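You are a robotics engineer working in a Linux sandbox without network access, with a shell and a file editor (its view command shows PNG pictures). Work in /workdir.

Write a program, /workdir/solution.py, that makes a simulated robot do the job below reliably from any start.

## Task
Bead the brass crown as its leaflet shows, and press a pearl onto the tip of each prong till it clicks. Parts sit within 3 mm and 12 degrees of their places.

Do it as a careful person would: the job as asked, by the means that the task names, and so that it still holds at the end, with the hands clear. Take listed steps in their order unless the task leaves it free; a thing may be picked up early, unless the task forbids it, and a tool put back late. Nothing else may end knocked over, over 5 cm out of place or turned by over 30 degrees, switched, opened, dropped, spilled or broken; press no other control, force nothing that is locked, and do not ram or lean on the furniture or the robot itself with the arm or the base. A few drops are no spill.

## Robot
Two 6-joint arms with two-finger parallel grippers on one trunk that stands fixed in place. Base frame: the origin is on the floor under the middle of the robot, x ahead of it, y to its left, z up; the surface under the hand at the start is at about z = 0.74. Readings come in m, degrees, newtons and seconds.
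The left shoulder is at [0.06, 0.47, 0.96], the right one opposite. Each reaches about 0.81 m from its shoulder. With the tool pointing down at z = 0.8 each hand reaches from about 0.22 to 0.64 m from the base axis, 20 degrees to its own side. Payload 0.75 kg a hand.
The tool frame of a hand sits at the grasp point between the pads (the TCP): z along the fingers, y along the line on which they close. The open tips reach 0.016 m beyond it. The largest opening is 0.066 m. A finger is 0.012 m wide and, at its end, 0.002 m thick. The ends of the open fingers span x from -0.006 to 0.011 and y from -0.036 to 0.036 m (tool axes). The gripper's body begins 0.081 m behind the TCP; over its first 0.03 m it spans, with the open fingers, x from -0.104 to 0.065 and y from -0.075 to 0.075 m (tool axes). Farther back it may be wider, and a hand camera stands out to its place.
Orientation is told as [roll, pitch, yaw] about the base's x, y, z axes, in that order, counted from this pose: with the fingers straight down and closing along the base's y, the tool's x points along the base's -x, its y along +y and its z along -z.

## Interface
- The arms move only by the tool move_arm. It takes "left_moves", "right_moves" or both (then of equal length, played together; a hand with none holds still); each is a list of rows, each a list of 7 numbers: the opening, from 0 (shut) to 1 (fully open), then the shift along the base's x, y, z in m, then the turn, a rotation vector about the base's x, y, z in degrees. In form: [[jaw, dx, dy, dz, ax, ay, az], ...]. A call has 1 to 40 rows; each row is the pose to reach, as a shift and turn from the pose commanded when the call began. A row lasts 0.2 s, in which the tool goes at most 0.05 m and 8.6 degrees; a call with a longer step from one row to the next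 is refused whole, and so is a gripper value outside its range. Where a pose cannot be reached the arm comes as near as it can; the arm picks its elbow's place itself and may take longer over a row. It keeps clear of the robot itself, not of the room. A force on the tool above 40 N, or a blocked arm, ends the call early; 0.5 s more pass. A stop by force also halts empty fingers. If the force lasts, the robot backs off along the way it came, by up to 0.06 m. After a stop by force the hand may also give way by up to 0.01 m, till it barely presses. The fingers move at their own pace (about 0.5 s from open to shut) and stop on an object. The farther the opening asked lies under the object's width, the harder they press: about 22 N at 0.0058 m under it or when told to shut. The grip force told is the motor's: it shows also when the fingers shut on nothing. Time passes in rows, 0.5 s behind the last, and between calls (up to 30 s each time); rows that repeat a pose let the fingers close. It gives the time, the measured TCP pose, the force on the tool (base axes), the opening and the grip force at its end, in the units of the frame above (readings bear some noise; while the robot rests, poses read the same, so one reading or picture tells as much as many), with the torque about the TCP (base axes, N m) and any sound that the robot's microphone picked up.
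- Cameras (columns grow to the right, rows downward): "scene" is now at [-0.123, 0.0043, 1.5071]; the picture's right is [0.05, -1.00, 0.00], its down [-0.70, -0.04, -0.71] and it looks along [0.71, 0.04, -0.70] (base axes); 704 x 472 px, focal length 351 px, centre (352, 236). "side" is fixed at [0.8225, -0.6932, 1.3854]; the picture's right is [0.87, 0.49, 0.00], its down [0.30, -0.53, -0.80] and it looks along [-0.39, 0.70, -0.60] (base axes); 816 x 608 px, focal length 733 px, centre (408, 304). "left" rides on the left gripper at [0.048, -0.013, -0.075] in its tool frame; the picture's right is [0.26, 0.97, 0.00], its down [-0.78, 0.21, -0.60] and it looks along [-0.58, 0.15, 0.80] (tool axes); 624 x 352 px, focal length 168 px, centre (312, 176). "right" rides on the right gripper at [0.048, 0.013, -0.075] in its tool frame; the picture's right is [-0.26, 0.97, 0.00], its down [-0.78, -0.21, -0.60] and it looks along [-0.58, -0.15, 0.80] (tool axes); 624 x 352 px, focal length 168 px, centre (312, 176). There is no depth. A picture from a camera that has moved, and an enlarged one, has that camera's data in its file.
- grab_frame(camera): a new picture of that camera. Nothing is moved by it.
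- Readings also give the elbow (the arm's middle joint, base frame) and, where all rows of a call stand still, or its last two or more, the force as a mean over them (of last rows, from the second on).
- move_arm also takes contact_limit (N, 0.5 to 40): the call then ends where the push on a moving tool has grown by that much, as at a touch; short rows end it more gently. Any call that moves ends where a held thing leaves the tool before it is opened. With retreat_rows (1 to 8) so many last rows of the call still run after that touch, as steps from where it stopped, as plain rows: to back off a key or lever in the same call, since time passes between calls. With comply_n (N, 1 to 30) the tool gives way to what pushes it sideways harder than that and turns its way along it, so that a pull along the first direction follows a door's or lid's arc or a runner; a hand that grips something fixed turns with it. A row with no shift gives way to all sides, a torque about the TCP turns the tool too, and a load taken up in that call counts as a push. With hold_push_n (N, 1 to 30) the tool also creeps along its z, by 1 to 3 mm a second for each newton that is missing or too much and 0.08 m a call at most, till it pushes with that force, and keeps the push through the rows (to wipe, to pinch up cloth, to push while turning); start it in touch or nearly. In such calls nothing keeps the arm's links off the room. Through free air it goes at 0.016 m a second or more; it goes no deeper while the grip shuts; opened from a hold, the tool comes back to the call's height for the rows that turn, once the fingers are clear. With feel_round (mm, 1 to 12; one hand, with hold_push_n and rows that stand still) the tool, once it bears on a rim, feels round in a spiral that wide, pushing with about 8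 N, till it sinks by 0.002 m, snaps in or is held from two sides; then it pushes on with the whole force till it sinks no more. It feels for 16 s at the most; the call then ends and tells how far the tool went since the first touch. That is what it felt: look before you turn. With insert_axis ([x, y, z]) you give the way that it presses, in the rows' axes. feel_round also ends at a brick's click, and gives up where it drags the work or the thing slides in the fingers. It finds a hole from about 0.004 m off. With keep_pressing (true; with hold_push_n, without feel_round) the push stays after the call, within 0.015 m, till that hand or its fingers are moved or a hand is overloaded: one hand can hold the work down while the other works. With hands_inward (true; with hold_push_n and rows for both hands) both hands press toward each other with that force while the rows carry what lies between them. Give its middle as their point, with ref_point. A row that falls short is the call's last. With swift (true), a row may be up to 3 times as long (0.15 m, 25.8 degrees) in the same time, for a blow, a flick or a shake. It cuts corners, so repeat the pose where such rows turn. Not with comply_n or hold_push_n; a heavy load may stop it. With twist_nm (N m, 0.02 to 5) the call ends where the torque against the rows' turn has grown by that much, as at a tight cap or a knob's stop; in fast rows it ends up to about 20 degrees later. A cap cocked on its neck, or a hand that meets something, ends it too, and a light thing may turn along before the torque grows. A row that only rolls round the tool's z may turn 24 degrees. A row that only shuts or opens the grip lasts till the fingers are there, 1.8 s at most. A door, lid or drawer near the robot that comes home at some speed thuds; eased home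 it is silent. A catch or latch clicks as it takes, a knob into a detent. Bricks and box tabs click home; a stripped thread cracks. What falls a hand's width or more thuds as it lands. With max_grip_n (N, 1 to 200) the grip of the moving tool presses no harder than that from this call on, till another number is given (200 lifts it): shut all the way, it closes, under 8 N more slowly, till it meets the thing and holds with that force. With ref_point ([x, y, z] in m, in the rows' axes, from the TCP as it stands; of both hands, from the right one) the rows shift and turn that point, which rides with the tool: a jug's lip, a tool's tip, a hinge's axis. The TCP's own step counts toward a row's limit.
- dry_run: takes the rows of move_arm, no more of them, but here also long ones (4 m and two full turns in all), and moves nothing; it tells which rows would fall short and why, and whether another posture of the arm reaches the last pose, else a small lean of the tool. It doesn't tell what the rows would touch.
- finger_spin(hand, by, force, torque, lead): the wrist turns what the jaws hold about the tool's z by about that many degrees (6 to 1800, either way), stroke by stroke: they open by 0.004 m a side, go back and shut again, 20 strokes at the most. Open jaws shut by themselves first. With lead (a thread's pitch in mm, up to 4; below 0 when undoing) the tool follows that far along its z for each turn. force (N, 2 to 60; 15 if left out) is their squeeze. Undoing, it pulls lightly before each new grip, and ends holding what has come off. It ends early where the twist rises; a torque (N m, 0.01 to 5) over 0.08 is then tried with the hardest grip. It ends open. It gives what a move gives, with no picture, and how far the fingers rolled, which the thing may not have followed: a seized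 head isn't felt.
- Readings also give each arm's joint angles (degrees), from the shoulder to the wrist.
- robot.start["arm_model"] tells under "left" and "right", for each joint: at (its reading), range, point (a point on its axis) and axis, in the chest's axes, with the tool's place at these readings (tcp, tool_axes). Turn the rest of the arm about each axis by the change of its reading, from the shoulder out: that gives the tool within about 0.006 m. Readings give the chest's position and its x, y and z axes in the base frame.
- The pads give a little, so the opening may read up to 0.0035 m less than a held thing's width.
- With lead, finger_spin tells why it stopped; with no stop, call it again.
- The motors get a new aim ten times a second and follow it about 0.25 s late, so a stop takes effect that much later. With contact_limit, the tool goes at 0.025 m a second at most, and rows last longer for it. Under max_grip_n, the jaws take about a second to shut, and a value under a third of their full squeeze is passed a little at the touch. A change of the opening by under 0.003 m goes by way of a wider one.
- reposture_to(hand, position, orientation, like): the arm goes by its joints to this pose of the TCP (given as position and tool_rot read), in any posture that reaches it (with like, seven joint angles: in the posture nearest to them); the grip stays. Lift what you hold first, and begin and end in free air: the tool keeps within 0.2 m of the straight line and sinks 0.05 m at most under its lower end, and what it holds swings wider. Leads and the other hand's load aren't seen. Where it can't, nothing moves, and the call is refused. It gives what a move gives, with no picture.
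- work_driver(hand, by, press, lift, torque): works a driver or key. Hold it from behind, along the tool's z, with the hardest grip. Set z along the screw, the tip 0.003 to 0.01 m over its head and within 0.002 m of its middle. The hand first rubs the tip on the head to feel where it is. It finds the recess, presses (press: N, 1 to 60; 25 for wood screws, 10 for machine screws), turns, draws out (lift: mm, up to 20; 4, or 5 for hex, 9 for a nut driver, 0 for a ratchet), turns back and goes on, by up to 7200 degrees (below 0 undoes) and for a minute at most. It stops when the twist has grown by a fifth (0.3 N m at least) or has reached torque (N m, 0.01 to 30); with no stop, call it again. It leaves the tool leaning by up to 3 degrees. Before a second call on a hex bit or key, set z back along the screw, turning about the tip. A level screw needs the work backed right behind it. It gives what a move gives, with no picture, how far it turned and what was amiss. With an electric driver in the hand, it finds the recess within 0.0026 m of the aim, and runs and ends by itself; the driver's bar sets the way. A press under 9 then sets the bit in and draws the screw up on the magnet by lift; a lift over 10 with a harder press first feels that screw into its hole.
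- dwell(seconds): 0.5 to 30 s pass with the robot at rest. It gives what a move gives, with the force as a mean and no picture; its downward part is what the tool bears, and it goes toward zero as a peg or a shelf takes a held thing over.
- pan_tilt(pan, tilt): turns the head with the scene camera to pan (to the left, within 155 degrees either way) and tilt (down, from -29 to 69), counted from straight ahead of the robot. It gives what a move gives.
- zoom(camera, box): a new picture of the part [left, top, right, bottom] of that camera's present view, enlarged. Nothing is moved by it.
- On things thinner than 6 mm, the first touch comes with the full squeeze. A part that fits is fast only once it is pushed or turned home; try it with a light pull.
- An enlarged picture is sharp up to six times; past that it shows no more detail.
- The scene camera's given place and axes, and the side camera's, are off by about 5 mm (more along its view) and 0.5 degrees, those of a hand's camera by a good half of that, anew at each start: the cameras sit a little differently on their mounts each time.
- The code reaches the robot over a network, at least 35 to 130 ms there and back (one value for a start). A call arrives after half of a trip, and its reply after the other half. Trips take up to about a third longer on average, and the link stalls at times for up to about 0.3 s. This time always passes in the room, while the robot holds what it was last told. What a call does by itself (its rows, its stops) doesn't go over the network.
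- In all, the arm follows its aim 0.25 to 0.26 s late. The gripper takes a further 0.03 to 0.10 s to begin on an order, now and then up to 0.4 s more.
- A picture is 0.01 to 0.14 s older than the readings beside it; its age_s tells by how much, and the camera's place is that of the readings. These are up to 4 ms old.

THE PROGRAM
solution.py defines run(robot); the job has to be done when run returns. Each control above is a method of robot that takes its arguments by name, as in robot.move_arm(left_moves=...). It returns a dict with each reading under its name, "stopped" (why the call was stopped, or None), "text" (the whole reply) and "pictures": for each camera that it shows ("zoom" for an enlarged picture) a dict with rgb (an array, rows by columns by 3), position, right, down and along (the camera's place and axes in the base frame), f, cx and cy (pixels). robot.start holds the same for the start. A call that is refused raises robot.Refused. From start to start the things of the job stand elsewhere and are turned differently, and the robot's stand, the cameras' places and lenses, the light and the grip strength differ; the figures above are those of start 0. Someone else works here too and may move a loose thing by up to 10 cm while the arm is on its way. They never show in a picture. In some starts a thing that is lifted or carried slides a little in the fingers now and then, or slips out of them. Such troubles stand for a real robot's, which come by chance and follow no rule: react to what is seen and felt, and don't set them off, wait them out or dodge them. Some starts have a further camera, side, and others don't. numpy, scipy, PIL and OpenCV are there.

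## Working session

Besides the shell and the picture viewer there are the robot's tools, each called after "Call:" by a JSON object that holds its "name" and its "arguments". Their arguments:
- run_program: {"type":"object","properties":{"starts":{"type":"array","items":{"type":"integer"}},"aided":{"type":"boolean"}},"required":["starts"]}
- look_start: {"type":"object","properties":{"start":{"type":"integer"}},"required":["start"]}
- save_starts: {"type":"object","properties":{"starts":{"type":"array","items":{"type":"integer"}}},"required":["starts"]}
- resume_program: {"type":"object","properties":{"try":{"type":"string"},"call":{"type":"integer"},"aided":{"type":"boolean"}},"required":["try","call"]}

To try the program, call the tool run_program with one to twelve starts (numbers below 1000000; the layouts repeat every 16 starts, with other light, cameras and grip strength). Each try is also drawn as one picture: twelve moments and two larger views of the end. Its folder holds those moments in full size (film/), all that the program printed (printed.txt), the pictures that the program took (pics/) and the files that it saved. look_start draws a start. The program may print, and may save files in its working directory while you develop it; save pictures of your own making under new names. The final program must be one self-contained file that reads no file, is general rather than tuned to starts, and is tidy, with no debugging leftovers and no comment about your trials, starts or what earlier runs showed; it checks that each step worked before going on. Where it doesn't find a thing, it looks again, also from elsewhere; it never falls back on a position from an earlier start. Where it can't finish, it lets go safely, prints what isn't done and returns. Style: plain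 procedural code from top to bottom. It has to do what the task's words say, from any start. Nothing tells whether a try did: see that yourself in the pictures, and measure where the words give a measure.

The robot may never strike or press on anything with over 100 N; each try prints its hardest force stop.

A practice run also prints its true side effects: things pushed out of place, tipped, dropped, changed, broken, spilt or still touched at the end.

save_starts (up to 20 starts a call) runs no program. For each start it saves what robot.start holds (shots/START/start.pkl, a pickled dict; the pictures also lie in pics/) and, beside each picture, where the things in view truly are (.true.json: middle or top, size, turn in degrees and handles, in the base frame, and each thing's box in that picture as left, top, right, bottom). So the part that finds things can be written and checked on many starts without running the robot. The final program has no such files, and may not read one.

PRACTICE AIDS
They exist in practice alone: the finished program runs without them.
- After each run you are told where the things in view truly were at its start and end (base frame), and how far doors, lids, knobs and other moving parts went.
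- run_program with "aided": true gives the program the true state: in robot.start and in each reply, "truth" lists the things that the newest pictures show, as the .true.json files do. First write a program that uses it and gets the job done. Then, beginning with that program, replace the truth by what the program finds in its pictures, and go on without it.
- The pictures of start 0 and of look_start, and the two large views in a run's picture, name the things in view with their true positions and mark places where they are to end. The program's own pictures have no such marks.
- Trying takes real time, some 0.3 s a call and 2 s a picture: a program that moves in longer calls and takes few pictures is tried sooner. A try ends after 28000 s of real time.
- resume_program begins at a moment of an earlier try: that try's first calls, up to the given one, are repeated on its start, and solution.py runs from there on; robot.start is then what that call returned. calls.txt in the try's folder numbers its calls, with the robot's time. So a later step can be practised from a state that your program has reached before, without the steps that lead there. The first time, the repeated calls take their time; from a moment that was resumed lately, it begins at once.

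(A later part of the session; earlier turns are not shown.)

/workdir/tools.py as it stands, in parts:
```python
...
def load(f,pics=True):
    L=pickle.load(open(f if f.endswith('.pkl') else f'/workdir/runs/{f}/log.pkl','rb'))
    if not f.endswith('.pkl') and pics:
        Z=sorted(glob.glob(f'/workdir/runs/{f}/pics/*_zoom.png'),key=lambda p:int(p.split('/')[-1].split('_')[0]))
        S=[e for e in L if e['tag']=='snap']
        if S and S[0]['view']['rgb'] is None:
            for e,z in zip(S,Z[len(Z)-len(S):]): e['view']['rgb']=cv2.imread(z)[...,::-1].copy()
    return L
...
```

```bash
cd /workdir; cat src/p2_vision.py src/p3_setup.py
```

```text
# ---------------------------------------------------------------- pictures

def picture_axes(picture):
    u, _, v = np.linalg.svd(np.array([picture["right"], picture["down"], picture["along"]]).T)
    return u @ v


def camera(cell, name):
    """The calibrated pose and the lens of a camera as it stands now."""
    if name == "scene":
        return dict(cell["head"])
    arm = cell["arms"][name]
    point, axes, _ = chain(arm, arm["now"])
    return dict(arm["optics"], eye=point + axes @ arm["eye"], axes=axes @ arm["lens"])


def project(view, points):
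    local = (points - view["eye"]) @ view["axes"]
    return view["f"] * local[..., :2] / np.maximum(local[..., 2:], 1e-3) + view["centre"]


def pixels_per_mm(view, points):
    return view["f"] / np.maximum((points - view["eye"]) @ view["axes"][:, 2], 1e-3) / 1000


def onto_level(view, pixels, height):
    """Where the rays through these pixels meet a level plane."""
    flat = (pixels - view["centre"]) / view["f"]
    rays = np.concatenate([flat, np.ones_like(flat[..., :1])], axis=-1) @ view["axes"].T
    return view["eye"] + rays * (height - view["eye"][2]) / np.minimum(rays[..., 2:], -1e-3)


def snap(cell, name, points, margin):
    """An enlarged picture that shows these points with a margin around them."""
    whole = camera(cell, name)
    points = np.reshape(points, (-1, 3))
    pixels, pad = project(whole, points), 1000 * margin * pixels_per_mm(whole, points)[:, None]
    low, high, size = (pixels - pad).min(0), (pixels + pad).max(0), 2 * whole["centre"]
    span = size * np.clip(((high - low) / size).max(), 1 / 6, 1)
    low = np.clip((low + high - span) / 2, 0, size - span)
    reply = cell["robot"].zoom(camera=name, box=np.r_[low, low + span].tolist())
    take_readings(cell, reply)
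    picture = reply["pictures"]["zoom"]
    view = dict(camera(cell, name), rgb=picture["rgb"], f=picture["f"],
                centre=np.array([picture["cx"], picture["cy"]]))
    note("snap", name=name, view=dict(view, rgb=None), truth=reply.get("truth"), arm=dict(cell["arms"].get(name, {})), n=cell["robot"].n)  #dbg
    return prepared(view)


def ramp(values, low, high):
    return np.clip((values - low) / (high - low), 0, 1)


def prepared(view):
    """Add a smoothed picture, and maps of how much each pixel looks like each colour."""
    smooth = cv2.GaussianBlur(view["rgb"].astype(np.float32), (0, 0), 0.7)
    hue, sat, val = cv2.split(cv2.cvtColor(smooth / 255, cv2.COLOR_RGB2HSV))

    def tint(middle, half, soft):
        return ramp(-np.abs((hue - middle + 180) % 360 - 180), -half - soft, -half)

    view["smooth"] = smooth
    view["hidden"] = np.zeros(hue.shape, np.float32)
    view["maps"] = {
        "brass": np.maximum(tint(49, 13, 6) * ramp(sat + 0.25 * ramp(val, 0.9, 1), 0.27, 0.42),
                            tint(55, 15, 10) * ramp(val, 0.96, 0.99)),
        "red": tint(354, 14, 10) * ramp(sat, 0.2, 0.55),
        "green": tint(142, 26, 14) * ramp(sat, 0.2, 0.5),
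        "blue": tint(222, 15, 12) * ramp(sat, 0.25, 0.62),
        "yellow": tint(52, 10, 8) * ramp(sat, 0.2, 0.55),
        "orange": tint(23, 8, 6) * ramp(sat, 0.55, 0.7),
        "purple": tint(277, 22, 8) * ramp(sat, 0.25, 0.4),
        "teal": tint(185, 14, 6) * ramp(sat, 0.36, 0.5),
        "wood": tint(29, 11, 6) * ramp(sat, 0.2, 0.32),
        "white": ramp(-sat, -0.36, -0.2) * ramp(val, 0.3, 0.45),
        "finger": ramp(-val, -0.55, -0.4) * ramp(-sat, -0.4, -0.25),
        "pearl": (smooth * np.float32([1, 1.05, 1.2])).min(2) / 25,
    }
    return view


def sample(image, pixels):
    pixels = (pixels - 0.5).astype(np.float32)
    return cv2.remap(image, pixels[..., 0], pixels[..., 1], cv2.INTER_LINEAR, borderMode=cv2.BORDER_REPLICATE)


def in_sight(view, pixels):
    height, width = view["hidden"].shape
    inside = np.all((pixels > 3) & (pixels < [width - 3, height - 3]), axis=-1)
    return inside & (sample(view["hidden"], pixels[None])[0] < 0.1)


def hide(view, body):
    """Mark the pixels of a convex body, so that no other outline is sought there."""
    hull = cv2.convexHull(project(view, body).clip(-5000, 5000).astype(np.int32))
    cv2.fillConvexPoly(view["hidden"], hull, 1.0)
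    cv2.polylines(view["hidden"], [hull], True, 1.0, 7)


# ---------------------------------------------------------------- models and their outlines

def silhouette(view, body, pose, count):
    """Points along the outline of a convex body, and their outward normals in the picture."""
    pixels = project(view, body @ pose[0].T + pose[1])
    ring = cv2.convexHull(pixels.astype(np.float32), returnPoints=False)[:, 0]
    ring = np.r_[ring, ring[0]]
    sides = np.diff(pixels[ring], axis=0)
    run = np.r_[0, np.cumsum(np.linalg.norm(sides, axis=1))]
    marks = (np.arange(count) + 0.5) / count * run[-1]
    points = np.column_stack([np.interp(marks, run, body[ring, k]) for k in range(3)])
    return points, unit(sides[np.searchsorted(run, marks) - 1][:, ::-1] * [1, -1])


def part_body(kind):
    """Points on a part's surface, counted from the middle of its underside."""
    heights, radii = np.array(PROFILES[kind]) / 1000
    angles = np.radians(np.arange(0, 360, 10))
    return np.column_stack([np.outer(radii, np.cos(angles)).ravel(), np.outer(radii, np.sin(angles)).ravel(),
                            np.repeat(heights, len(angles))])


def part_height(kind):
    return PROFILES[kind][0][-1] / 1000


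def part_radius(kind):
    return max(PROFILES[kind][1]) / 1000


def part_outline(view, pose, kind):
    points, normals = silhouette(view, part_body(kind), pose, 72)
    return points, normals, np.full(len(points), kind)


def finger_bodies(gap):
    return [(FINGER + [0, gap / 2, 0]) * [1, side, 1] for side in (1, -1)]


def finger_outline(view, pose, gap):
    points, normals = map(np.vstack, zip(*[silhouette(view, body, pose, 220) for body in finger_bodies(gap)]))
    near = points[:, 2] > -0.016
    return points[near], normals[near], np.full(near.sum(), "finger")


def crown_outline(view, pose, _=None):
    """Points on the edges of the crown's gems, band, cups and prongs."""
    eye = (view["eye"] - pose[1]) @ pose[0]
    pieces = []

    def add(points, outward, across, colour):
        pieces.append((points, outward, np.cross(outward, across), np.full(len(points), colour)))

    circle = np.radians(np.arange(0, 360, 30))
    for gem in range(72):
        out = -np.array([np.cos(np.radians(5 * gem)), np.sin(np.radians(5 * gem)), 0])
        middle = 0.07586 * out - 0.01494 * UP
        sight = unit(eye - middle)
        if sight @ out > 0.35:
            side = unit(np.cross(sight, UP))
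            rim = np.outer(np.cos(circle), side) + np.outer(np.sin(circle), np.cross(sight, side))
            foot = 0.985 * unit(rim - np.outer(rim @ out, out)) + 0.172 * out
            edge = np.where((rim @ out > 0.172)[:, None], rim, foot)
            add(middle + 0.00215 * edge, rim, sight, ("red", "white", "green", "white")[gem % 4])
    angles = np.radians(np.arange(0, 360, 2.5))
    out = np.c_[np.cos(angles), np.sin(angles), 0 * angles]
    out = out[np.abs(angles[:, None] - PRONG_ANGLES).min(1) > 0.13]
    facing = (unit((eye - RING * out)[:, :2]) * out[:, :2]).sum(1)
    add(0.07536 * out[facing > 0.3] - 0.0029 * UP, -out[facing > 0.3], UP, "brass")
    add(0.07623 * out[facing < -0.15] - 0.0029 * UP, out[facing < -0.15], UP, "brass")
    for cup, length in zip(CUPS, PRONG_LENGTHS):
        sight = unit(eye - cup)
        side = unit(np.cross(sight, UP))
        shaft = cup + np.outer(np.arange(0.007, length - 0.002, 0.0017), UP)
        for sign in (1, -1):
            add(shaft + sign * 0.0012 * side, np.tile(sign * side, (len(shaft), 1)), sight, "brass")
        add(np.tile(cup + (length - 0.00015) * UP, (2, 1)), np.tile(UP, (2, 1)), sight, "brass")
        arc = np.radians([-70, -55, -40, 40, 55, 70])
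        rim = np.outer(np.cos(arc), np.cross(side, UP)) + np.outer(np.sin(arc), side)
        add(cup + 0.00575 * rim, rim, UP, "brass")
    points, outward, along, colours = map(np.concatenate, zip(*pieces))

    def in_picture(direction):
        return np.subtract(*project(view, np.array([points + 1e-4 * direction, points]) @ pose[0].T + pose[1]))

    normals = unit(in_picture(along)[:, ::-1] * [1, -1])
    return points, normals * np.sign((normals * in_picture(outward)).sum(1))[:, None], colours


# ---------------------------------------------------------------- fitting models to pictures

def slide(view, outline, detail, pose, reach):
    """Slide a model across the picture to where most of its edges show. Gives pose and share."""
    points, normals, colours = outline(view, pose, detail)
    points = points @ pose[0].T + pose[1]
    scale = np.median(pixels_per_mm(view, points))
    step = max(1, round(0.5 * scale))
    span = int(1000 * reach * scale / step)
    height, width = np.array(view["hidden"].shape) // step
    spots = (project(view, points) // step).astype(int) + span
    usable = np.all((spots >= 0) & (spots < [width + 2 * span, height + 2 * span]), axis=1)
    sectors = np.round(np.arctan2(normals[:, 1], normals[:, 0]) / np.radians(45)) % 8
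    grid = np.dstack(np.meshgrid(np.arange(width), np.arange(height))) + 0.5

    def small(image):
        return cv2.resize(image[:height * step, :width * step], (width, height), interpolation=cv2.INTER_AREA)

    scores = np.zeros((2 * span + 1, 2 * span + 1), np.float32)
    for colour, sector in sorted(set(zip(colours[usable], sectors[usable]))):
        likeness = small(view["maps"][colour])
        across = max(1.2, 0.8 * scale / step) * turn(2, np.radians(45 * sector))[:2, 0]
        falls = np.clip(sample(likeness, grid - across) - sample(likeness, grid + across), 0, 1)
        falls = cv2.GaussianBlur(falls * (1 - small(view["hidden"])), (0, 0), 0.8)
        falls = np.pad(falls, 2 * span)
        for column, row in spots[usable & (colours == colour) & (sectors == sector)]:
            scores += falls[row:row + 2 * span + 1, column:column + 2 * span + 1]
    off = np.linspace(-1, 1, 2 * span + 1)**2
    row, column = np.unravel_index((scores * (1 - 0.25 * (off + off[:, None]))).argmax(), scores.shape)
    shift = np.array([column - span, row - span, 0]) * step / scale / 1000
    return (pose[0], pose[1] + view["axes"] @ shift), scores[row, column] / len(points)


def find_edges(view, pixels, normals, colours, reach, scale):
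    """Seek each outline point's edge along its normal. Gives the edges and which were found."""
    offsets = np.arange(-max(2, round(reach * scale)), max(2, round(reach * scale)) + 0.01, 0.5)

    def along(image, shift, chosen=slice(None)):
        return sample(image, pixels[chosen, None] + normals[chosen, None] * (offsets[:, None] + shift))

    contrast = np.linalg.norm(along(view["smooth"], 0.5) - along(view["smooth"], -0.5), axis=2)
    fall = np.zeros_like(contrast)
    for colour in set(colours):
        likeness, chosen = view["maps"][colour], colours == colour
        for depth in (max(2, 0.3 * scale), max(3, 0.7 * scale)):
            fall[chosen] += (along(likeness, -depth, chosen) - along(likeness, depth, chosen)) / 2
    scores = contrast * ramp(fall, 0.15, 0.5) * np.exp(-0.5 * (offsets / (offsets[-1] + 1))**2)
    each = np.arange(len(pixels))
    window = np.clip(scores.argmax(1), 2, len(offsets) - 3)[:, None] + np.arange(-2, 3)
    peak = np.clip(window[each, contrast[each[:, None], window].argmax(1)], 1, len(offsets) - 2)
    before, top, after = (contrast[each, peak + k] for k in (-1, 0, 1))
    between = np.clip(0.5 * (before - after) / np.minimum(before - 2 * top + after, -1e-6), -1, 1)
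    edges = pixels + normals * (offsets[peak] + 0.5 * between)[:, None]
    return edges, (scores.max(1) > 3) & (top >= before) & (top >= after) & in_sight(view, edges)


def fit(view, outline, detail, pose, free_turn, reaches=(2.5, 1.8, 1.2, 0.8, 0.6)):
    """Draw a model onto the edges next to it, seeking them within so many millimetres.

    free_turn (degrees) is about how far it may turn. Gives the pose, the number of outline
    points that lie on an edge, and the number that are in sight.
    """
    first = pose
    for reach in reaches:
        points, normals, colours = outline(view, pose, detail)
        placed = points @ pose[0].T + pose[1]
        pixels, scale = project(view, placed), np.median(pixels_per_mm(view, placed))
        edges, found = find_edges(view, pixels, normals, colours, reach, scale)
        if found.sum() < 12:
            return pose, 0, len(points)
        middle = placed[found].mean(0)
        turned = spin_between(first[0], pose[0])

        def misfit(x):
            moved = (placed[found] - middle) @ spin(x[:3]).T + middle + x[3:]
            return np.r_[((project(view, moved) - edges[found]) * normals[found]).sum(1), 50 * x[3:]]

        x, noise = np.zeros(6), max(0.45, 0.2 * reach * scale)
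        slopes = np.column_stack([misfit(d) - misfit(x) for d in 1e-6 * np.eye(6)]) / 1e-6
        hold = np.eye(3, 6) / np.radians(free_turn)
        for _ in range(6):
            errors = misfit(x)
            weights = 1 / np.sqrt(1 + (errors / noise)**2)
            x = x - np.linalg.lstsq(np.vstack([slopes * weights[:, None], hold]),
                                    np.r_[errors * weights, hold[:, :3] @ (x[:3] + turned)], rcond=None)[0]
        pose = spin(x[:3]) @ pose[0], spin(x[:3]) @ (pose[1] - middle) + middle + x[3:]
    good = np.abs(misfit(x)[:-3]) < max(1.0, 0.15 * scale)
    view["fit"] = dict(pixels=pixels, edges=edges[found], good=good, errors=misfit(x)[:-3])  #dbg
    return pose, int(good.sum()), int(in_sight(view, pixels).sum())


def find_crown(view, pose, reach):
    """The crown's pose from a rough guess, trying other distances and turns, or None."""
    sight = unit(pose[1] - view["eye"])
    best, best_share = None, 0.45
    for depth, roll in itertools.product((0, -0.012, 0.012), (0, -2.5, 2.5)):
        guess = spin(np.radians(roll) * sight) @ pose[0], pose[1] + depth * sight
        guess, _ = slide(view, crown_outline, None, guess, reach)
        guess, good, seen = fit(view, crown_outline, None, guess, 3, (4, 3, 2.5, 1.8, 1.2, 0.8, 0.6))
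        if good > max(80, best_share * seen):
            best, best_share = guess, good / seen
        if best_share > 0.66:
            break
    note("crownfit", pose=best, share=best_share, seen=seen)  #dbg
    return best


def fit_part(view, kind, pose, reaches=(1.5, 0.6, 0.25), sizes=range(-8, 9)):
    """Shift and size a part's outline till it runs along an edge all round, however faint.

    Gives the pose and the share of the visible outline that lies on an edge.
    """
    body, shades = part_body(kind), np.log(view["smooth"] + 30)
    for reach in reaches:
        points, normals = silhouette(view, body, pose, 120)
        points = points @ pose[0].T + pose[1]
        pixels, scale = project(view, points), pixels_per_mm(view, points).mean()
        step = max(reach * scale / 8, 0.1)
        offsets = step * np.arange(-40, 41)
        rays = pixels[:, None] + normals[:, None] * offsets[:, None]

        def change(width):
            return np.linalg.norm(sample(shades, rays + normals[:, None] * width / 2)
                                  - sample(shades, rays - normals[:, None] * width / 2), axis=2)

        slope = change(max(1.0, step))
        around = np.mean([np.roll(slope, round(k / step), 1) for k in (-2.5, -1.5, 1.5, 2.5)], axis=0)
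        scores = np.clip((slope - 0.6 * around) / (slope + 0.03), 0, 1) * ramp(slope, 0, 0.06)
        if kind != "pearl":
            scores *= 1 - 0.7 * sample(view["maps"][kind], rays + normals[:, None] * max(2.5, 0.3 * scale))
        seen = in_sight(view, pixels)
        if seen.sum() < 30:
            return pose, 0
        moves = np.array(list(itertools.product(range(-8, 9), range(-8, 9), sizes)))
        picks = np.rint(moves @ np.c_[normals, np.ones(120)][seen].T).astype(int) + 40
        totals = scores[np.flatnonzero(seen), picks].mean(1)
        weights = np.clip(totals - 0.97 * totals.max(), 0, None) + 1e-9 * (totals == totals.max())
        right, down, growth = step * weights @ moves / weights.sum()
        middle = points.mean(0)
        spot = project(view, middle) + [right, down]
        depth = (middle - view["eye"]) @ view["axes"][:, 2]
        depth /= 1 + growth / ((pixels - pixels.mean(0)) * normals).sum(1).mean()
        goal = view["eye"] + depth * view["axes"] @ np.r_[(spot - view["centre"]) / view["f"], 1]
        pose = pose[0], pose[1] + goal - middle
    view["scores"] = scores  #dbg
    return pose, totals.max()


# ---------------------------------------------------------------- getting ready

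def optics(picture):
    return dict(f=picture["f"], centre=np.array([picture["cx"], picture["cy"]]))


def new_arm(start, name):
    point, axes = read_pose(start, name)
    picture = start["pictures"][name]
    return dict(name=name, side=SIDES[name], jaw=1.0, errors=[], toe=TOE, twist=np.eye(3), optics=optics(picture),
                eye=axes.T @ (picture["position"] - point), lens=axes.T @ picture_axes(picture))


def rest_posture(arm):
    return posture(arm, np.array([0.3, 0.47 * arm["side"], 0.95]), leaning(0, 5))


def aim_head(cell, tilt):
    cell["robot"].pan_tilt(pan=0, tilt=tilt)
    picture = cell["robot"].grab_frame(camera="scene")["pictures"]["scene"]
    cell["head"] = dict(optics(picture), eye=np.array(picture["position"]), axes=picture_axes(picture))


def calibrate_fingers(cell, arm, tilt):
    """Find where the fingertips truly are in the hand's own picture."""
    anchor(cell, arm, posture(arm, np.array([0.33, 0.3 * arm["side"], 0.93]), leaning(-25 * arm["side"], tilt)))
    toe, axes = hand_pose(arm, arm["now"])
    view = snap(cell, arm["name"], [toe + side * 0.034 * axes[:, 1] for side in (1, -1)], 0.016)
    point, tool, _ = chain(arm, arm["now"])
    pose, _ = slide(view, finger_outline, arm["gap"], (tool @ arm["twist"], point + tool @ arm["toe"]), 0.012)
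    pose, good, seen = fit(view, finger_outline, arm["gap"], pose, 0.2, (4, 2.5, 1.5, 1, 0.6, 0.4))
    say("fingers", arm["name"], good, seen, tool.T @ (pose[1] - point) - TOE)  #dbg
    if good < max(50, 0.5 * seen):
        return False
    arm["toe"], arm["twist"] = tool.T @ (pose[1] - point), tool.T @ pose[0]
    return True


def hide_hand(view, arm):
    toe, axes = hand_pose(arm, arm["now"])
    for body in finger_bodies(arm["gap"]):
        hide(view, body @ axes.T + toe)


def calibrate_head(cell, tilt):
    """Find the crown, and correct the head camera so that it sees it level and at its height."""
    aim_head(cell, tilt)
    ahead = np.array([0.57, 0, TABLE + CUP_HEIGHT])
    seen = find_crown(snap(cell, "scene", ahead, 0.19), (np.eye(3), ahead), 0.15)
    if seen is not None:
        seen = find_crown(snap(cell, "scene", seen[1], 0.09), seen, 0.01)
    if seen is None:
        return False
    head = cell["head"]
    level = spin(0.6 * np.cross(seen[0][:, 2], UP))
    middle = head["eye"] + level @ (seen[1] - head["eye"])
    sight = unit(middle - head["eye"])
    shift = (sight + UP * sight[2]) * (ahead[2] - middle[2]) / (2 * sight[2])
    head.update(axes=level @ head["axes"], eye=head["eye"] + shift)
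    cell["crown"] = turn(2, np.arctan2(seen[0][1, 0], seen[0][0, 0])), middle + shift
    cell["stand"] = middle + shift
    return True


def calibrate_hand(cell, arm, tilt):
    """Look at the crown, and correct the hand so that it sees it where the head does."""
    axes, middle = cell["crown"]
    toe = middle - 0.09 * unit((middle - shoulder(arm)) * [1, 1, 0]) + 0.085 * UP
    travel(cell, arm, posture(arm, toe, leaning(bearing(arm, toe), tilt)))
    view = snap(cell, arm["name"], middle + CUPS @ axes.T, 0.04)
    hide_hand(view, arm)
    seen = find_crown(view, cell["crown"], 0.03)
    if seen is None:
        return False
    point, tool, _ = chain(arm, arm["now"])
    for place, turned in (("toe", "twist"), ("eye", "lens")):
        moved = middle + axes @ seen[0].T @ (point + tool @ arm[place] - seen[1])
        arm[place], arm[turned] = tool.T @ (moved - point), tool.T @ axes @ seen[0].T @ tool @ arm[turned]
    return True
```

```bash
cd /workdir; cat expcommon.py st.py expL.py build.py src/dev.py tools.py t36.py t37.py t16.py t17.py t27.py
```

```text
import pickle, glob
STIFFNESS = np.array([43, 265, 227, 10.4, 37, 10.4])
def pushing(arm, joints, force):
    return np.degrees(np.degrees(chain(arm, joints)[2][:3]).T @ force / STIFFNESS)

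def tell(cell, tag, arm, toe, name="red"):
    t = [t for t in cell["robot"].truth or [] if t["name"].startswith(name)]
    t = min(t, key=lambda t: np.linalg.norm(np.array(t["centre"]) - toe), default={})
    say(tag, toe_of(arm) - toe, "gap", arm["gap"], t.get("centre"), "tilt", t.get("tilt"), "yaw", t.get("yaw"), t.get("foot_top_z"), cell.get("F"))

def look(cell, arm, scene=False):
    cell["F"] = cell["reply"].get(arm["name"] + "_force")
    snap(cell, arm["name"], toe_of(arm), 0.035)
    if scene: snap(cell, "scene", cell["trays"]["left"][1], 0.13)

def restore(robot, start):
    cell = pickle.load(open(sorted(glob.glob(f"/workdir/runs/*_start{start}/cell.pkl"))[0], "rb"))
    cell["robot"] = robot
    for k, v in dict(homes=cell["trays"], empty=[], loosened=[], unseen=[], unclicked=[]).items(): cell.setdefault(k, v)
    return cell

def fresh(robot):
    cell = dict(robot=robot, arms={name: new_arm(robot.start, name) for name in SIDES},
                stacks=[[] for _ in CUPS], busy=None, heard="", homes={}, empty=[], loosened=[], failed=[], unseen=[], unclicked=[])
    take_readings(cell, robot.start)
    assert get_ready(cell)
    pickle.dump({k: v for k, v in cell.items() if k not in ("robot", "reply")}, open("cell.pkl", "wb"))
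    say("ready")
    return cell
START=None;KINDS=('red','green')
def run(robot):
    cell = fresh(robot) if START is None else restore(robot, START)
    for attempt in range(7):
        pinned = [p for p in cell["parts"] if p["kind"] in KINDS and pin_under(cell, p)]
        if not pinned: break
        say("PIN", pin_under(cell, pinned[0])[1], "dragged", cell["trays"]["left"][1] - cell["homes"]["left"][1])
        plan = plan_loosening(cell, pinned[0])
        if plan["cost"] == np.inf: break
        carry_out(cell, plan)
        take_stock(cell)
    say("END", len(pinned), "dragged", cell["trays"]["left"][1] - cell["homes"]["left"][1])
    print(attempt, len(pinned), [(t["centre"], t["tilt"]) for t in robot.truth if t["name"].split()[0] in KINDS])
import sys,glob
# usage: build.py dev|final [extra body]
mode=sys.argv[1]
s=''.join(open(f).read() for f in sorted(glob.glob('/workdir/src/p*.py')))
if mode=='final':
    s=''.join(l for l in s.splitlines(True) if '#dbg' not in l)
    s=s.rstrip('\n')+'\n'
else:
    for f in sys.argv[2:]: s+='\n'+open(f).read()
    if mode=='dev': s+='\n'+open('/workdir/src/dev.py').read()
    else: s+='\ndef note(*a,**k): pass\ndef say(*a): pass\n'
open('/workdir/'+('lib.py' if mode=='lib' else 'solution.py'),'w').write(s)
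import pickle as _pk, time as _tm, traceback as _tb
_LOG = []
def note(tag, **kw): _LOG.append(dict(tag=tag, **kw))
_N = [0]
def say(*a):
    def f(x):
        if isinstance(x, np.ndarray): return '[' + ' '.join('%.1f' % (1000 * v) for v in x) + ']'
        if isinstance(x, (float, np.floating)): return '%.4f' % x
        return str(x)
    s = '%4d ' % _N[0] + ' '.join(map(f, a)); note('say', text=s)
    with open('say.txt', 'a') as h: h.write(s + '\n')
    if a[0] in ('SETBACK', 'NOT SEEN', 'NO CLICK', 'NO SIGHT', 'REFUSED'): print(s)
class _W:
    def __init__(s, r): s._r = r; s.start = r.start; s.Refused = r.Refused; s.n = 0; s.truth = r.start.get('truth')
    def __getattr__(s, k):
        f = getattr(s._r, k)
        def g(**kw):
            t = _tm.time(); r = f(**kw); s.n += 1; _N[0] = s.n
            if r.get('truth') is not None: s.truth = r['truth']
            d = {a: b for a, b in r.items() if a != 'pictures'}
            d['pictures'] = {a: {x: y for x, y in b.items() if x != 'rgb'} for a, b in (r.get('pictures') or {}).items()}
            _LOG.append(dict(tag='call', n=s.n, name=k, kw=kw, r=d, wall=_tm.time() - t))
            return r
        return g
_run = run
def run(robot):
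    np.set_printoptions(suppress=True, precision=4, linewidth=200)
    t = _tm.time()
    try: _run(_W(robot))
    except Exception: print(_tb.format_exc())
    finally: _pk.dump(_LOG, open('log.pkl', 'wb')); print('wall %.0f cpu %.0f' % (_tm.time() - t, _tm.process_time()))
from lib import *
import pickle,json
from mont import mont
np.set_printoptions(suppress=True,precision=4,linewidth=200)
import glob
class _V(dict):
    pass
def load(f,pics=True):
    L=pickle.load(open(f if f.endswith('.pkl') else f'/workdir/runs/{f}/log.pkl','rb'))
    if not f.endswith('.pkl') and pics:
        Z=sorted(glob.glob(f'/workdir/runs/{f}/pics/*_zoom.png'),key=lambda p:int(p.split('/')[-1].split('_')[0]))
        S=[e for e in L if e['tag']=='snap']
        if S and S[0]['view']['rgb'] is None:
            for e,z in zip(S,Z[len(Z)-len(S):]): e['view']['rgb']=cv2.imread(z)[...,::-1].copy()
    return L
def old(p): return prepared(dict(rgb=p['rgb'],f=p['f'],centre=np.array([p['cx'],p['cy']]),eye=np.array(p['position']),axes=picture_axes(p)))
def draw(view,im=None,k=2):
    if im is None: im=cv2.resize(view['rgb'][...,::-1],None,fx=k,fy=k,interpolation=cv2.INTER_CUBIC)
    d=view.pop('fit',None)
    if d:
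        for p in d['pixels']:
            if np.abs(p).max()<5000: cv2.circle(im,tuple((p*k).astype(int)),1,(255,0,0),-1)
        for p,g in zip(d['edges'],d['good']): cv2.circle(im,tuple((p*k).astype(int)),1,(255,0,255) if g else (0,0,0),-1)
    return im
A=['008_start0']+[f'009_start{k}' for k in range(1,9)]+[f'010_start{k}' for k in range(9,16)]
def snaps(L): return [e for e in L if e['tag']=='snap']
def mkarm(n): return dict(name=n,side=SIDES[n],toe=TOE,twist=np.eye(3),eye=np.array([.048,-.013*SIDES[n],-.075]),errors=[])
def cells():
    out=[]
    for f in ('cells0.pkl','cells1.pkl'):
        for k,c in load(f):
            c.update(failed=[],arms={n:mkarm(n) for n in SIDES},busy=None,stacks=[[] for _ in range(7)]);c.setdefault('crown',(np.eye(3),c['stand']))
            out.append((int(k.split('start')[1]),c))
    return sorted(out,key=lambda x:x[0])
from tools import *
import sys
for r in sys.argv[1:]:
    L=load(r,False);print('==',r);p=None
    for e in L:
        if e['tag']=='plan': p=e['plan']['part']['foot']
        if e['tag']=='survey' and 'left' in e['trays']: a,m=e['trays']['left'];print('  tray',m[:2].round(3),'yaw %.1f'%np.degrees(np.arctan2(a[1,0],a[0,0])))
        if e['tag']=='call' and e['r'].get('truth'): T=e['r']['truth']
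        if e['tag']=='call' and 'left_moves' in e['kw']: F=e['r']['left_force']
        if e['tag']=='say' and e['text'].split()[1] in('rocked','lifted','before','survey') and p is not None:
            t=min([t for t in T if t['name'].startswith('red')],key=lambda t:np.linalg.norm(np.array(t['centre'])-p),default=None)
            if t: print('    ',e['text'][:11],t['centre'],'tilt',t['tilt'],'yaw',t['yaw'],'Fz',F[2])
from tools import *
import sys
ims=[]
for r in sys.argv[1:]:
    Z=sorted(glob.glob(f'runs/{r}/pics/*_zoom.png'),key=lambda p:int(p.split('/')[-1].split('_')[0]))
    Z=[z for z in Z if cv2.imread(z).shape[0]==352][-1:]
    for z in Z:
        im=cv2.imread(z);cv2.putText(im,r,(5,20),0,.7,(0,0,255),2);ims.append(im)
ims+=[0*ims[0]]*(len(ims)%2)
cv2.imwrite('pics/m.png',np.vstack([np.hstack(ims[k:k+2]) for k in range(0,len(ims),2)]))
# truth trace of one kind over a call range
from tools import *
import sys
L=load(sys.argv[1]);a,b=int(sys.argv[2]),int(sys.argv[3]);kinds=sys.argv[4].split(',') if len(sys.argv)>4 else [];n=0
last={}
for e in L:
    if e['tag']=='call': n=e['n']
    if not a<=n<=b: continue
    if e['tag']=='call':
        r=e['r'];h=[k[:-6] for k in e['kw'] if k.endswith('_moves')] or [e['kw'].get('camera') or e['kw'].get('hand')];h=h[0]
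        s='%d %s %s t%.1f'%(n,e['name'][:4],h,r.get('time',0))
        if h in SIDES and h+'_position' in r: s+=' rows%d p%s F%s g%.1f'%(len(e['kw'].get(h+'_moves',[])),np.round(np.array(r[h+'_position'])*1000,1),r[h+'_force'],1000*r[h+'_finger_gap'])
        print(s,r.get('stopped') or '',r.get('heard') or '')
        for i,t in enumerate(r.get('truth') or []):
            if t['name'].split()[0] in kinds:
                k=(t['name'],tuple(t['centre']),t['tilt'])
                if k not in last: print('       ',t['name'].split()[0],t['centre'],'tilt',t['tilt'])
                last[k]=1
    if e['tag']=='say': print('   >>',e['text'][5:110])
    if e['tag']=='travel': print('   travel',e['height'])
    if e['tag']=='crownfit': print('   crown',None if e['pose'] is None else e['pose'][1],round(e['share'],2),e['seen'])
    if e['tag']=='locate': print('   locate share %.2f like %.2f'%(e['share'],e['likeness']),e['foot'],((e['foot']-e['guess'])*1000).round(1))
# montage of the snaps with given call numbers
from tools import *
import sys
L=load(sys.argv[1]);want=[int(a) for a in sys.argv[2:]];ims=[]
for e in snaps(L):
    if e['n'] in want:
        im=np.ascontiguousarray(e['view']['rgb'][...,::-1]);im=cv2.resize(im,(640,int(640*im.shape[0]/im.shape[1])),interpolation=cv2.INTER_AREA)
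        im=np.pad(im,((0,max(0,430-im.shape[0])),(0,0),(0,0)))[:430] if any(x['name']=='scene' for x in snaps(L) if x['n'] in want) else im
        cv2.putText(im,str(e['n']),(5,20),0,.7,(0,0,255),2);ims.append(im)
ims+=[0*ims[0]]*(len(ims)%2)
cv2.imwrite('/workdir/pics/m.png',np.vstack([np.hstack(ims[k:k+2]) for k in range(0,len(ims),2)]))
from tools import *
import sys
for r in sys.argv[1:]:
    L=load(r,False);out=[];n=0;T=None
    H=[(e['n'],e['r']['heard']) for e in L if e['tag']=='call' and e['r'].get('heard')]
    for i,e in enumerate(L):
        if e['tag']=='plan': P=e['plan'];first=True;tl=[]
        if e['tag']=='crownfit' and e['pose'] is not None: cr=e['pose']
        if e['tag']=='call' and e['r'].get('truth'):
            T=e['r']['truth'];n=e['n']
            for h in SIDES:
                if h+'_moves' in e['kw']: p=np.array(e['r'][h+'_position'])
        if e['tag']=='say' and e['text'].split()[1] in('gap','aligned','lowered','see') and P['part']['kind']=='pearl':
            t=min([t for t in T if t['name']=='pearl'],key=lambda t:np.linalg.norm(np.array(t['centre'])-p),default=None)
            if t: tl.append(e['text'].split()[1][0]+str(t['tilt']))
        if e['tag']=='say' and e['text'].split()[1] in('pressed','clicked') and first:
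            first=False;out.append('%d:p%d t%d/%s %s'%(n,P['prong'],P['take']['tilt'],''.join(tl[-4:]),'OK' if 'snap' in e['text'] or 'clicked' in e['text'] else 'NO'))
    print(r[-2:],' | '.join(out));print('    heard',[h for h in H if h[1]!='snap'],[h[0] for h in H],'end tilts',[(t['centre'][2],t['tilt']) for t in T if t['name']=='pearl'])
```

View /workdir/start0/pics/000_scene.png

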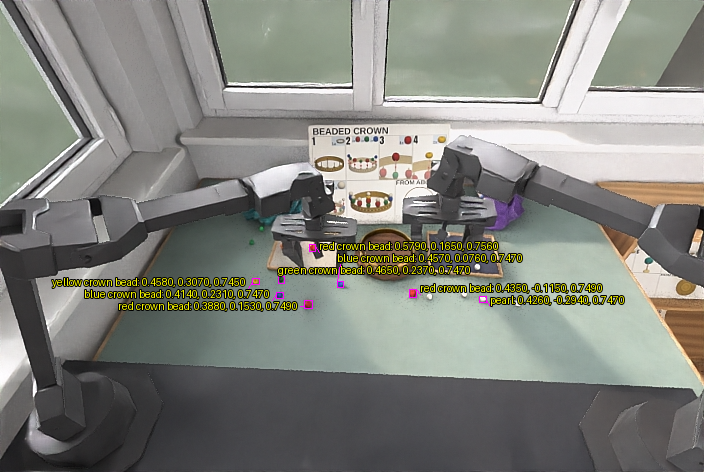

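```bash
cd /workdir; ls runs | tr '\n' ' '; echo; ls shots shots/0 shots/0/pics; python3 - <<'E'
import json
for s in (0,5,10):
    t=json.load(open(f'/workdir/shots/{s}/pics/000_scene.true.json'))
    T=t if isinstance(t,list) else t.get('things',t)
    print(s)
    for x in T:
        print('  ',{k:v for k,v in x.items() if k!='box'})
    if s==0: continue
    break
E
```

```text
002_start0 003_start0 004_start0 005_start0 005_start1 005_start13 005_start6 006_start0 006_start2 006_start3 006_start5 007_start0 007_start3 007_start5 008_start0 009_start1 009_start2 009_start3 009_start4 009_start5 009_start6 009_start7 009_start8 010_start10 010_start11 010_start12 010_start13 010_start14 010_start15 010_start9 011_start0 012_start0 013_start0 013_start4 014_start0 014_start12 014_start14 014_start3 015_start0 015_start10 015_start15 015_start5 016_start17 016_start18 016_start19 016_start20 016_start22 016_start23 016_start24 016_start25 016_start27 016_start28 016_start29 016_start31 017_start0 017_start10 017_start5 018_start5 019_start5 020_start0 021_start10 022_start0 023_start10 024_start0 025_start5 026_start0 027_start0 028_start0 029_start0 030_start0 031_start0 032_start0 033_start0 034_start16 034_start21 034_start26 034_start32 035_start0 036_start0 037_start37 037_start42 037_start53 037_start58 037_start69 037_start74 
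shots:
0
1
10
11
12
13
14
15
2
3
4
5
6
7
8
9

shots/0:
pics
start.pkl

shots/0/pics:
000_left.json
000_left.png
000_left.true.json
000_right.json
000_right.png
000_right.true.json
000_scene.json
000_scene.png
000_scene.true.json
000_side.json
000_side.png
000_side.true.json
0
   {'name': 'blue crown bead', 'centre': [0.414, 0.231, 0.747], 'size': [0.016, 0.015, 0.015], 'yaw': -51.0, 'tilt': 0, 'foot_top_z': [0.74, 0.755]}
   {'name': 'green crown bead', 'centre': [0.465, 0.237, 0.747], 'size': [0.016, 0.015, 0.015], 'yaw': 153.0, 'tilt': 0, 'foot_top_z': [0.74, 0.755]}
   {'name': 'red crown bead', 'centre': [0.388, 0.153, 0.749], 'size': [0.019, 0.018, 0.019], 'yaw': 123.0, 'tilt': 0, 'foot_top_z': [0.74, 0.759]}
   {'name': 'green crown bead', 'centre': [0.602, 0.353, 0.747], 'size': [0.016, 0.015, 0.015], 'yaw': 108.0, 'tilt': 0, 'foot_top_z': [0.74, 0.755]}
   {'name': 'red crown bead', 'centre': [0.435, -0.115, 0.749], 'size': [0.019, 0.018, 0.019], 'yaw': -16.0, 'tilt': 0, 'foot_top_z': [0.74, 0.759]}
   {'name': 'yellow crown bead', 'centre': [0.458, 0.307, 0.745], 'size': [0.017, 0.016, 0.011], 'yaw': -120.0, 'tilt': 0, 'foot_top_z': [0.74, 0.751]}
   {'name': 'red crown bead', 'centre': [0.579, 0.165, 0.756], 'size': [0.019, 0.018, 0.019], 'yaw': 46.0, 'tilt': 0, 'foot_top_z': [0.746, 0.765]}
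   {'name': 'green crown bead', 'centre': [0.661, 0.337, 0.747], 'size': [0.016, 0.015, 0.015], 'yaw': 171.0, 'tilt': 0, 'foot_top_z': [0.74, 0.755]}
   {'name': 'blue crown bead', 'centre': [0.457, 0.076, 0.747], 'size': [0.016, 0.015, 0.015], 'yaw': 129.0, 'tilt': 0, 'foot_top_z': [0.74, 0.755]}
   {'name': 'pearl', 'centre': [0.61, -0.303, 0.753], 'size': [0.016, 0.016, 0.014], 'yaw': -147.0, 'tilt': 0, 'foot_top_z': [0.746, 0.759]}
   {'name': 'pearl', 'centre': [0.528, -0.3, 0.753], 'size': [0.016, 0.016, 0.014], 'yaw': 169.0, 'tilt': 0, 'foot_top_z': [0.746, 0.759]}
   {'name': 'pearl', 'centre': [0.426, -0.294, 0.747], 'size': [0.016, 0.016, 0.014], 'yaw': 79.0, 'tilt': 0, 'foot_top_z': [0.74, 0.754]}
   {'name': 'pearl', 'centre': [0.654, -0.236, 0.753], 'size': [0.016, 0.016, 0.014], 'yaw': -150.0, 'tilt': 0, 'foot_top_z': [0.746, 0.759]}
   {'name': 'pearl', 'centre': [0.438, -0.249, 0.747], 'size': [0.016, 0.016, 0.014], 'yaw': -5.0, 'tilt': 0, 'foot_top_z': [0.74, 0.754]}
   {'name': 'pearl', 'centre': [0.427, -0.159, 0.747], 'size': [0.016, 0.016, 0.014], 'yaw': 171.0, 'tilt': 0, 'foot_top_z': [0.74, 0.754]}
   {'name': 'pearl', 'centre': [0.416, -0.381, 0.747], 'size': [0.016, 0.016, 0.014], 'yaw': 136.0, 'tilt': 0, 'foot_top_z': [0.74, 0.754]}
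5
   {'name': 'blue crown bead', 'centre': [0.432, 0.099, 0.747], 'size': [0.016, 0.015, 0.015], 'yaw': 105.0, 'tilt': 0, 'foot_top_z': [0.74, 0.755]}
   {'name': 'green crown bead', 'centre': [0.449, -0.008, 0.747], 'size': [0.016, 0.015, 0.015], 'yaw': 128.0, 'tilt': 0, 'foot_top_z': [0.74, 0.755]}
   {'name': 'red crown bead', 'centre': [0.339, 0.136, 0.749], 'size': [0.019, 0.018, 0.019], 'yaw': -117.0, 'tilt': 0, 'foot_top_z': [0.74, 0.759]}
   {'name': 'green crown bead', 'centre': [0.547, 0.389, 0.747], 'size': [0.016, 0.015, 0.015], 'yaw': 155.0, 'tilt': 0, 'foot_top_z': [0.74, 0.755]}
   {'name': 'red crown bead', 'centre': [0.526, 0.256, 0.756], 'size': [0.019, 0.018, 0.019], 'yaw': 54.0, 'tilt': 0, 'foot_top_z': [0.747, 0.766]}
   {'name': 'yellow crown bead', 'centre': [0.446, -0.067, 0.745], 'size': [0.017, 0.016, 0.011], 'yaw': -53.0, 'tilt': 0, 'foot_top_z': [0.74, 0.751]}
   {'name': 'red crown bead', 'centre': [0.599, 0.338, 0.749], 'size': [0.019, 0.018, 0.019], 'yaw': 74.0, 'tilt': 0, 'foot_top_z': [0.74, 0.759]}
   {'name': 'green crown bead', 'centre': [0.439, 0.146, 0.747], 'size': [0.016, 0.015, 0.015], 'yaw': -96.0, 'tilt': 0, 'foot_top_z': [0.74, 0.755]}
   {'name': 'blue crown bead', 'centre': [0.477, 0.357, 0.747], 'size': [0.016, 0.015, 0.015], 'yaw': -35.0, 'tilt': 0, 'foot_top_z': [0.74, 0.755]}
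   {'name': 'pearl', 'centre': [0.451, -0.427, 0.747], 'size': [0.016, 0.016, 0.014], 'yaw': -97.0, 'tilt': 0, 'foot_top_z': [0.74, 0.754]}
   {'name': 'pearl', 'centre': [0.525, -0.439, 0.747], 'size': [0.016, 0.016, 0.014], 'yaw': 62.0, 'tilt': 0, 'foot_top_z': [0.74, 0.754]}
   {'name': 'pearl', 'centre': [0.565, -0.431, 0.747], 'size': [0.016, 0.016, 0.014], 'yaw': 44.0, 'tilt': 0, 'foot_top_z': [0.74, 0.754]}
   {'name': 'pearl', 'centre': [0.408, -0.133, 0.747], 'size': [0.016, 0.016, 0.014], 'yaw': 129.0, 'tilt': 0, 'foot_top_z': [0.74, 0.754]}
   {'name': 'pearl', 'centre': [0.349, -0.256, 0.747], 'size': [0.016, 0.016, 0.014], 'yaw': 147.0, 'tilt': 0, 'foot_top_z': [0.74, 0.754]}
   {'name': 'pearl', 'centre': [0.44, -0.186, 0.747], 'size': [0.016, 0.016, 0.014], 'yaw': -72.0, 'tilt': 0, 'foot_top_z': [0.74, 0.754]}
   {'name': 'pearl', 'centre': [0.659, -0.171, 0.747], 'size': [0.016, 0.016, 0.014], 'yaw': -122.0, 'tilt': 0, 'foot_top_z': [0.74, 0.754]}
```

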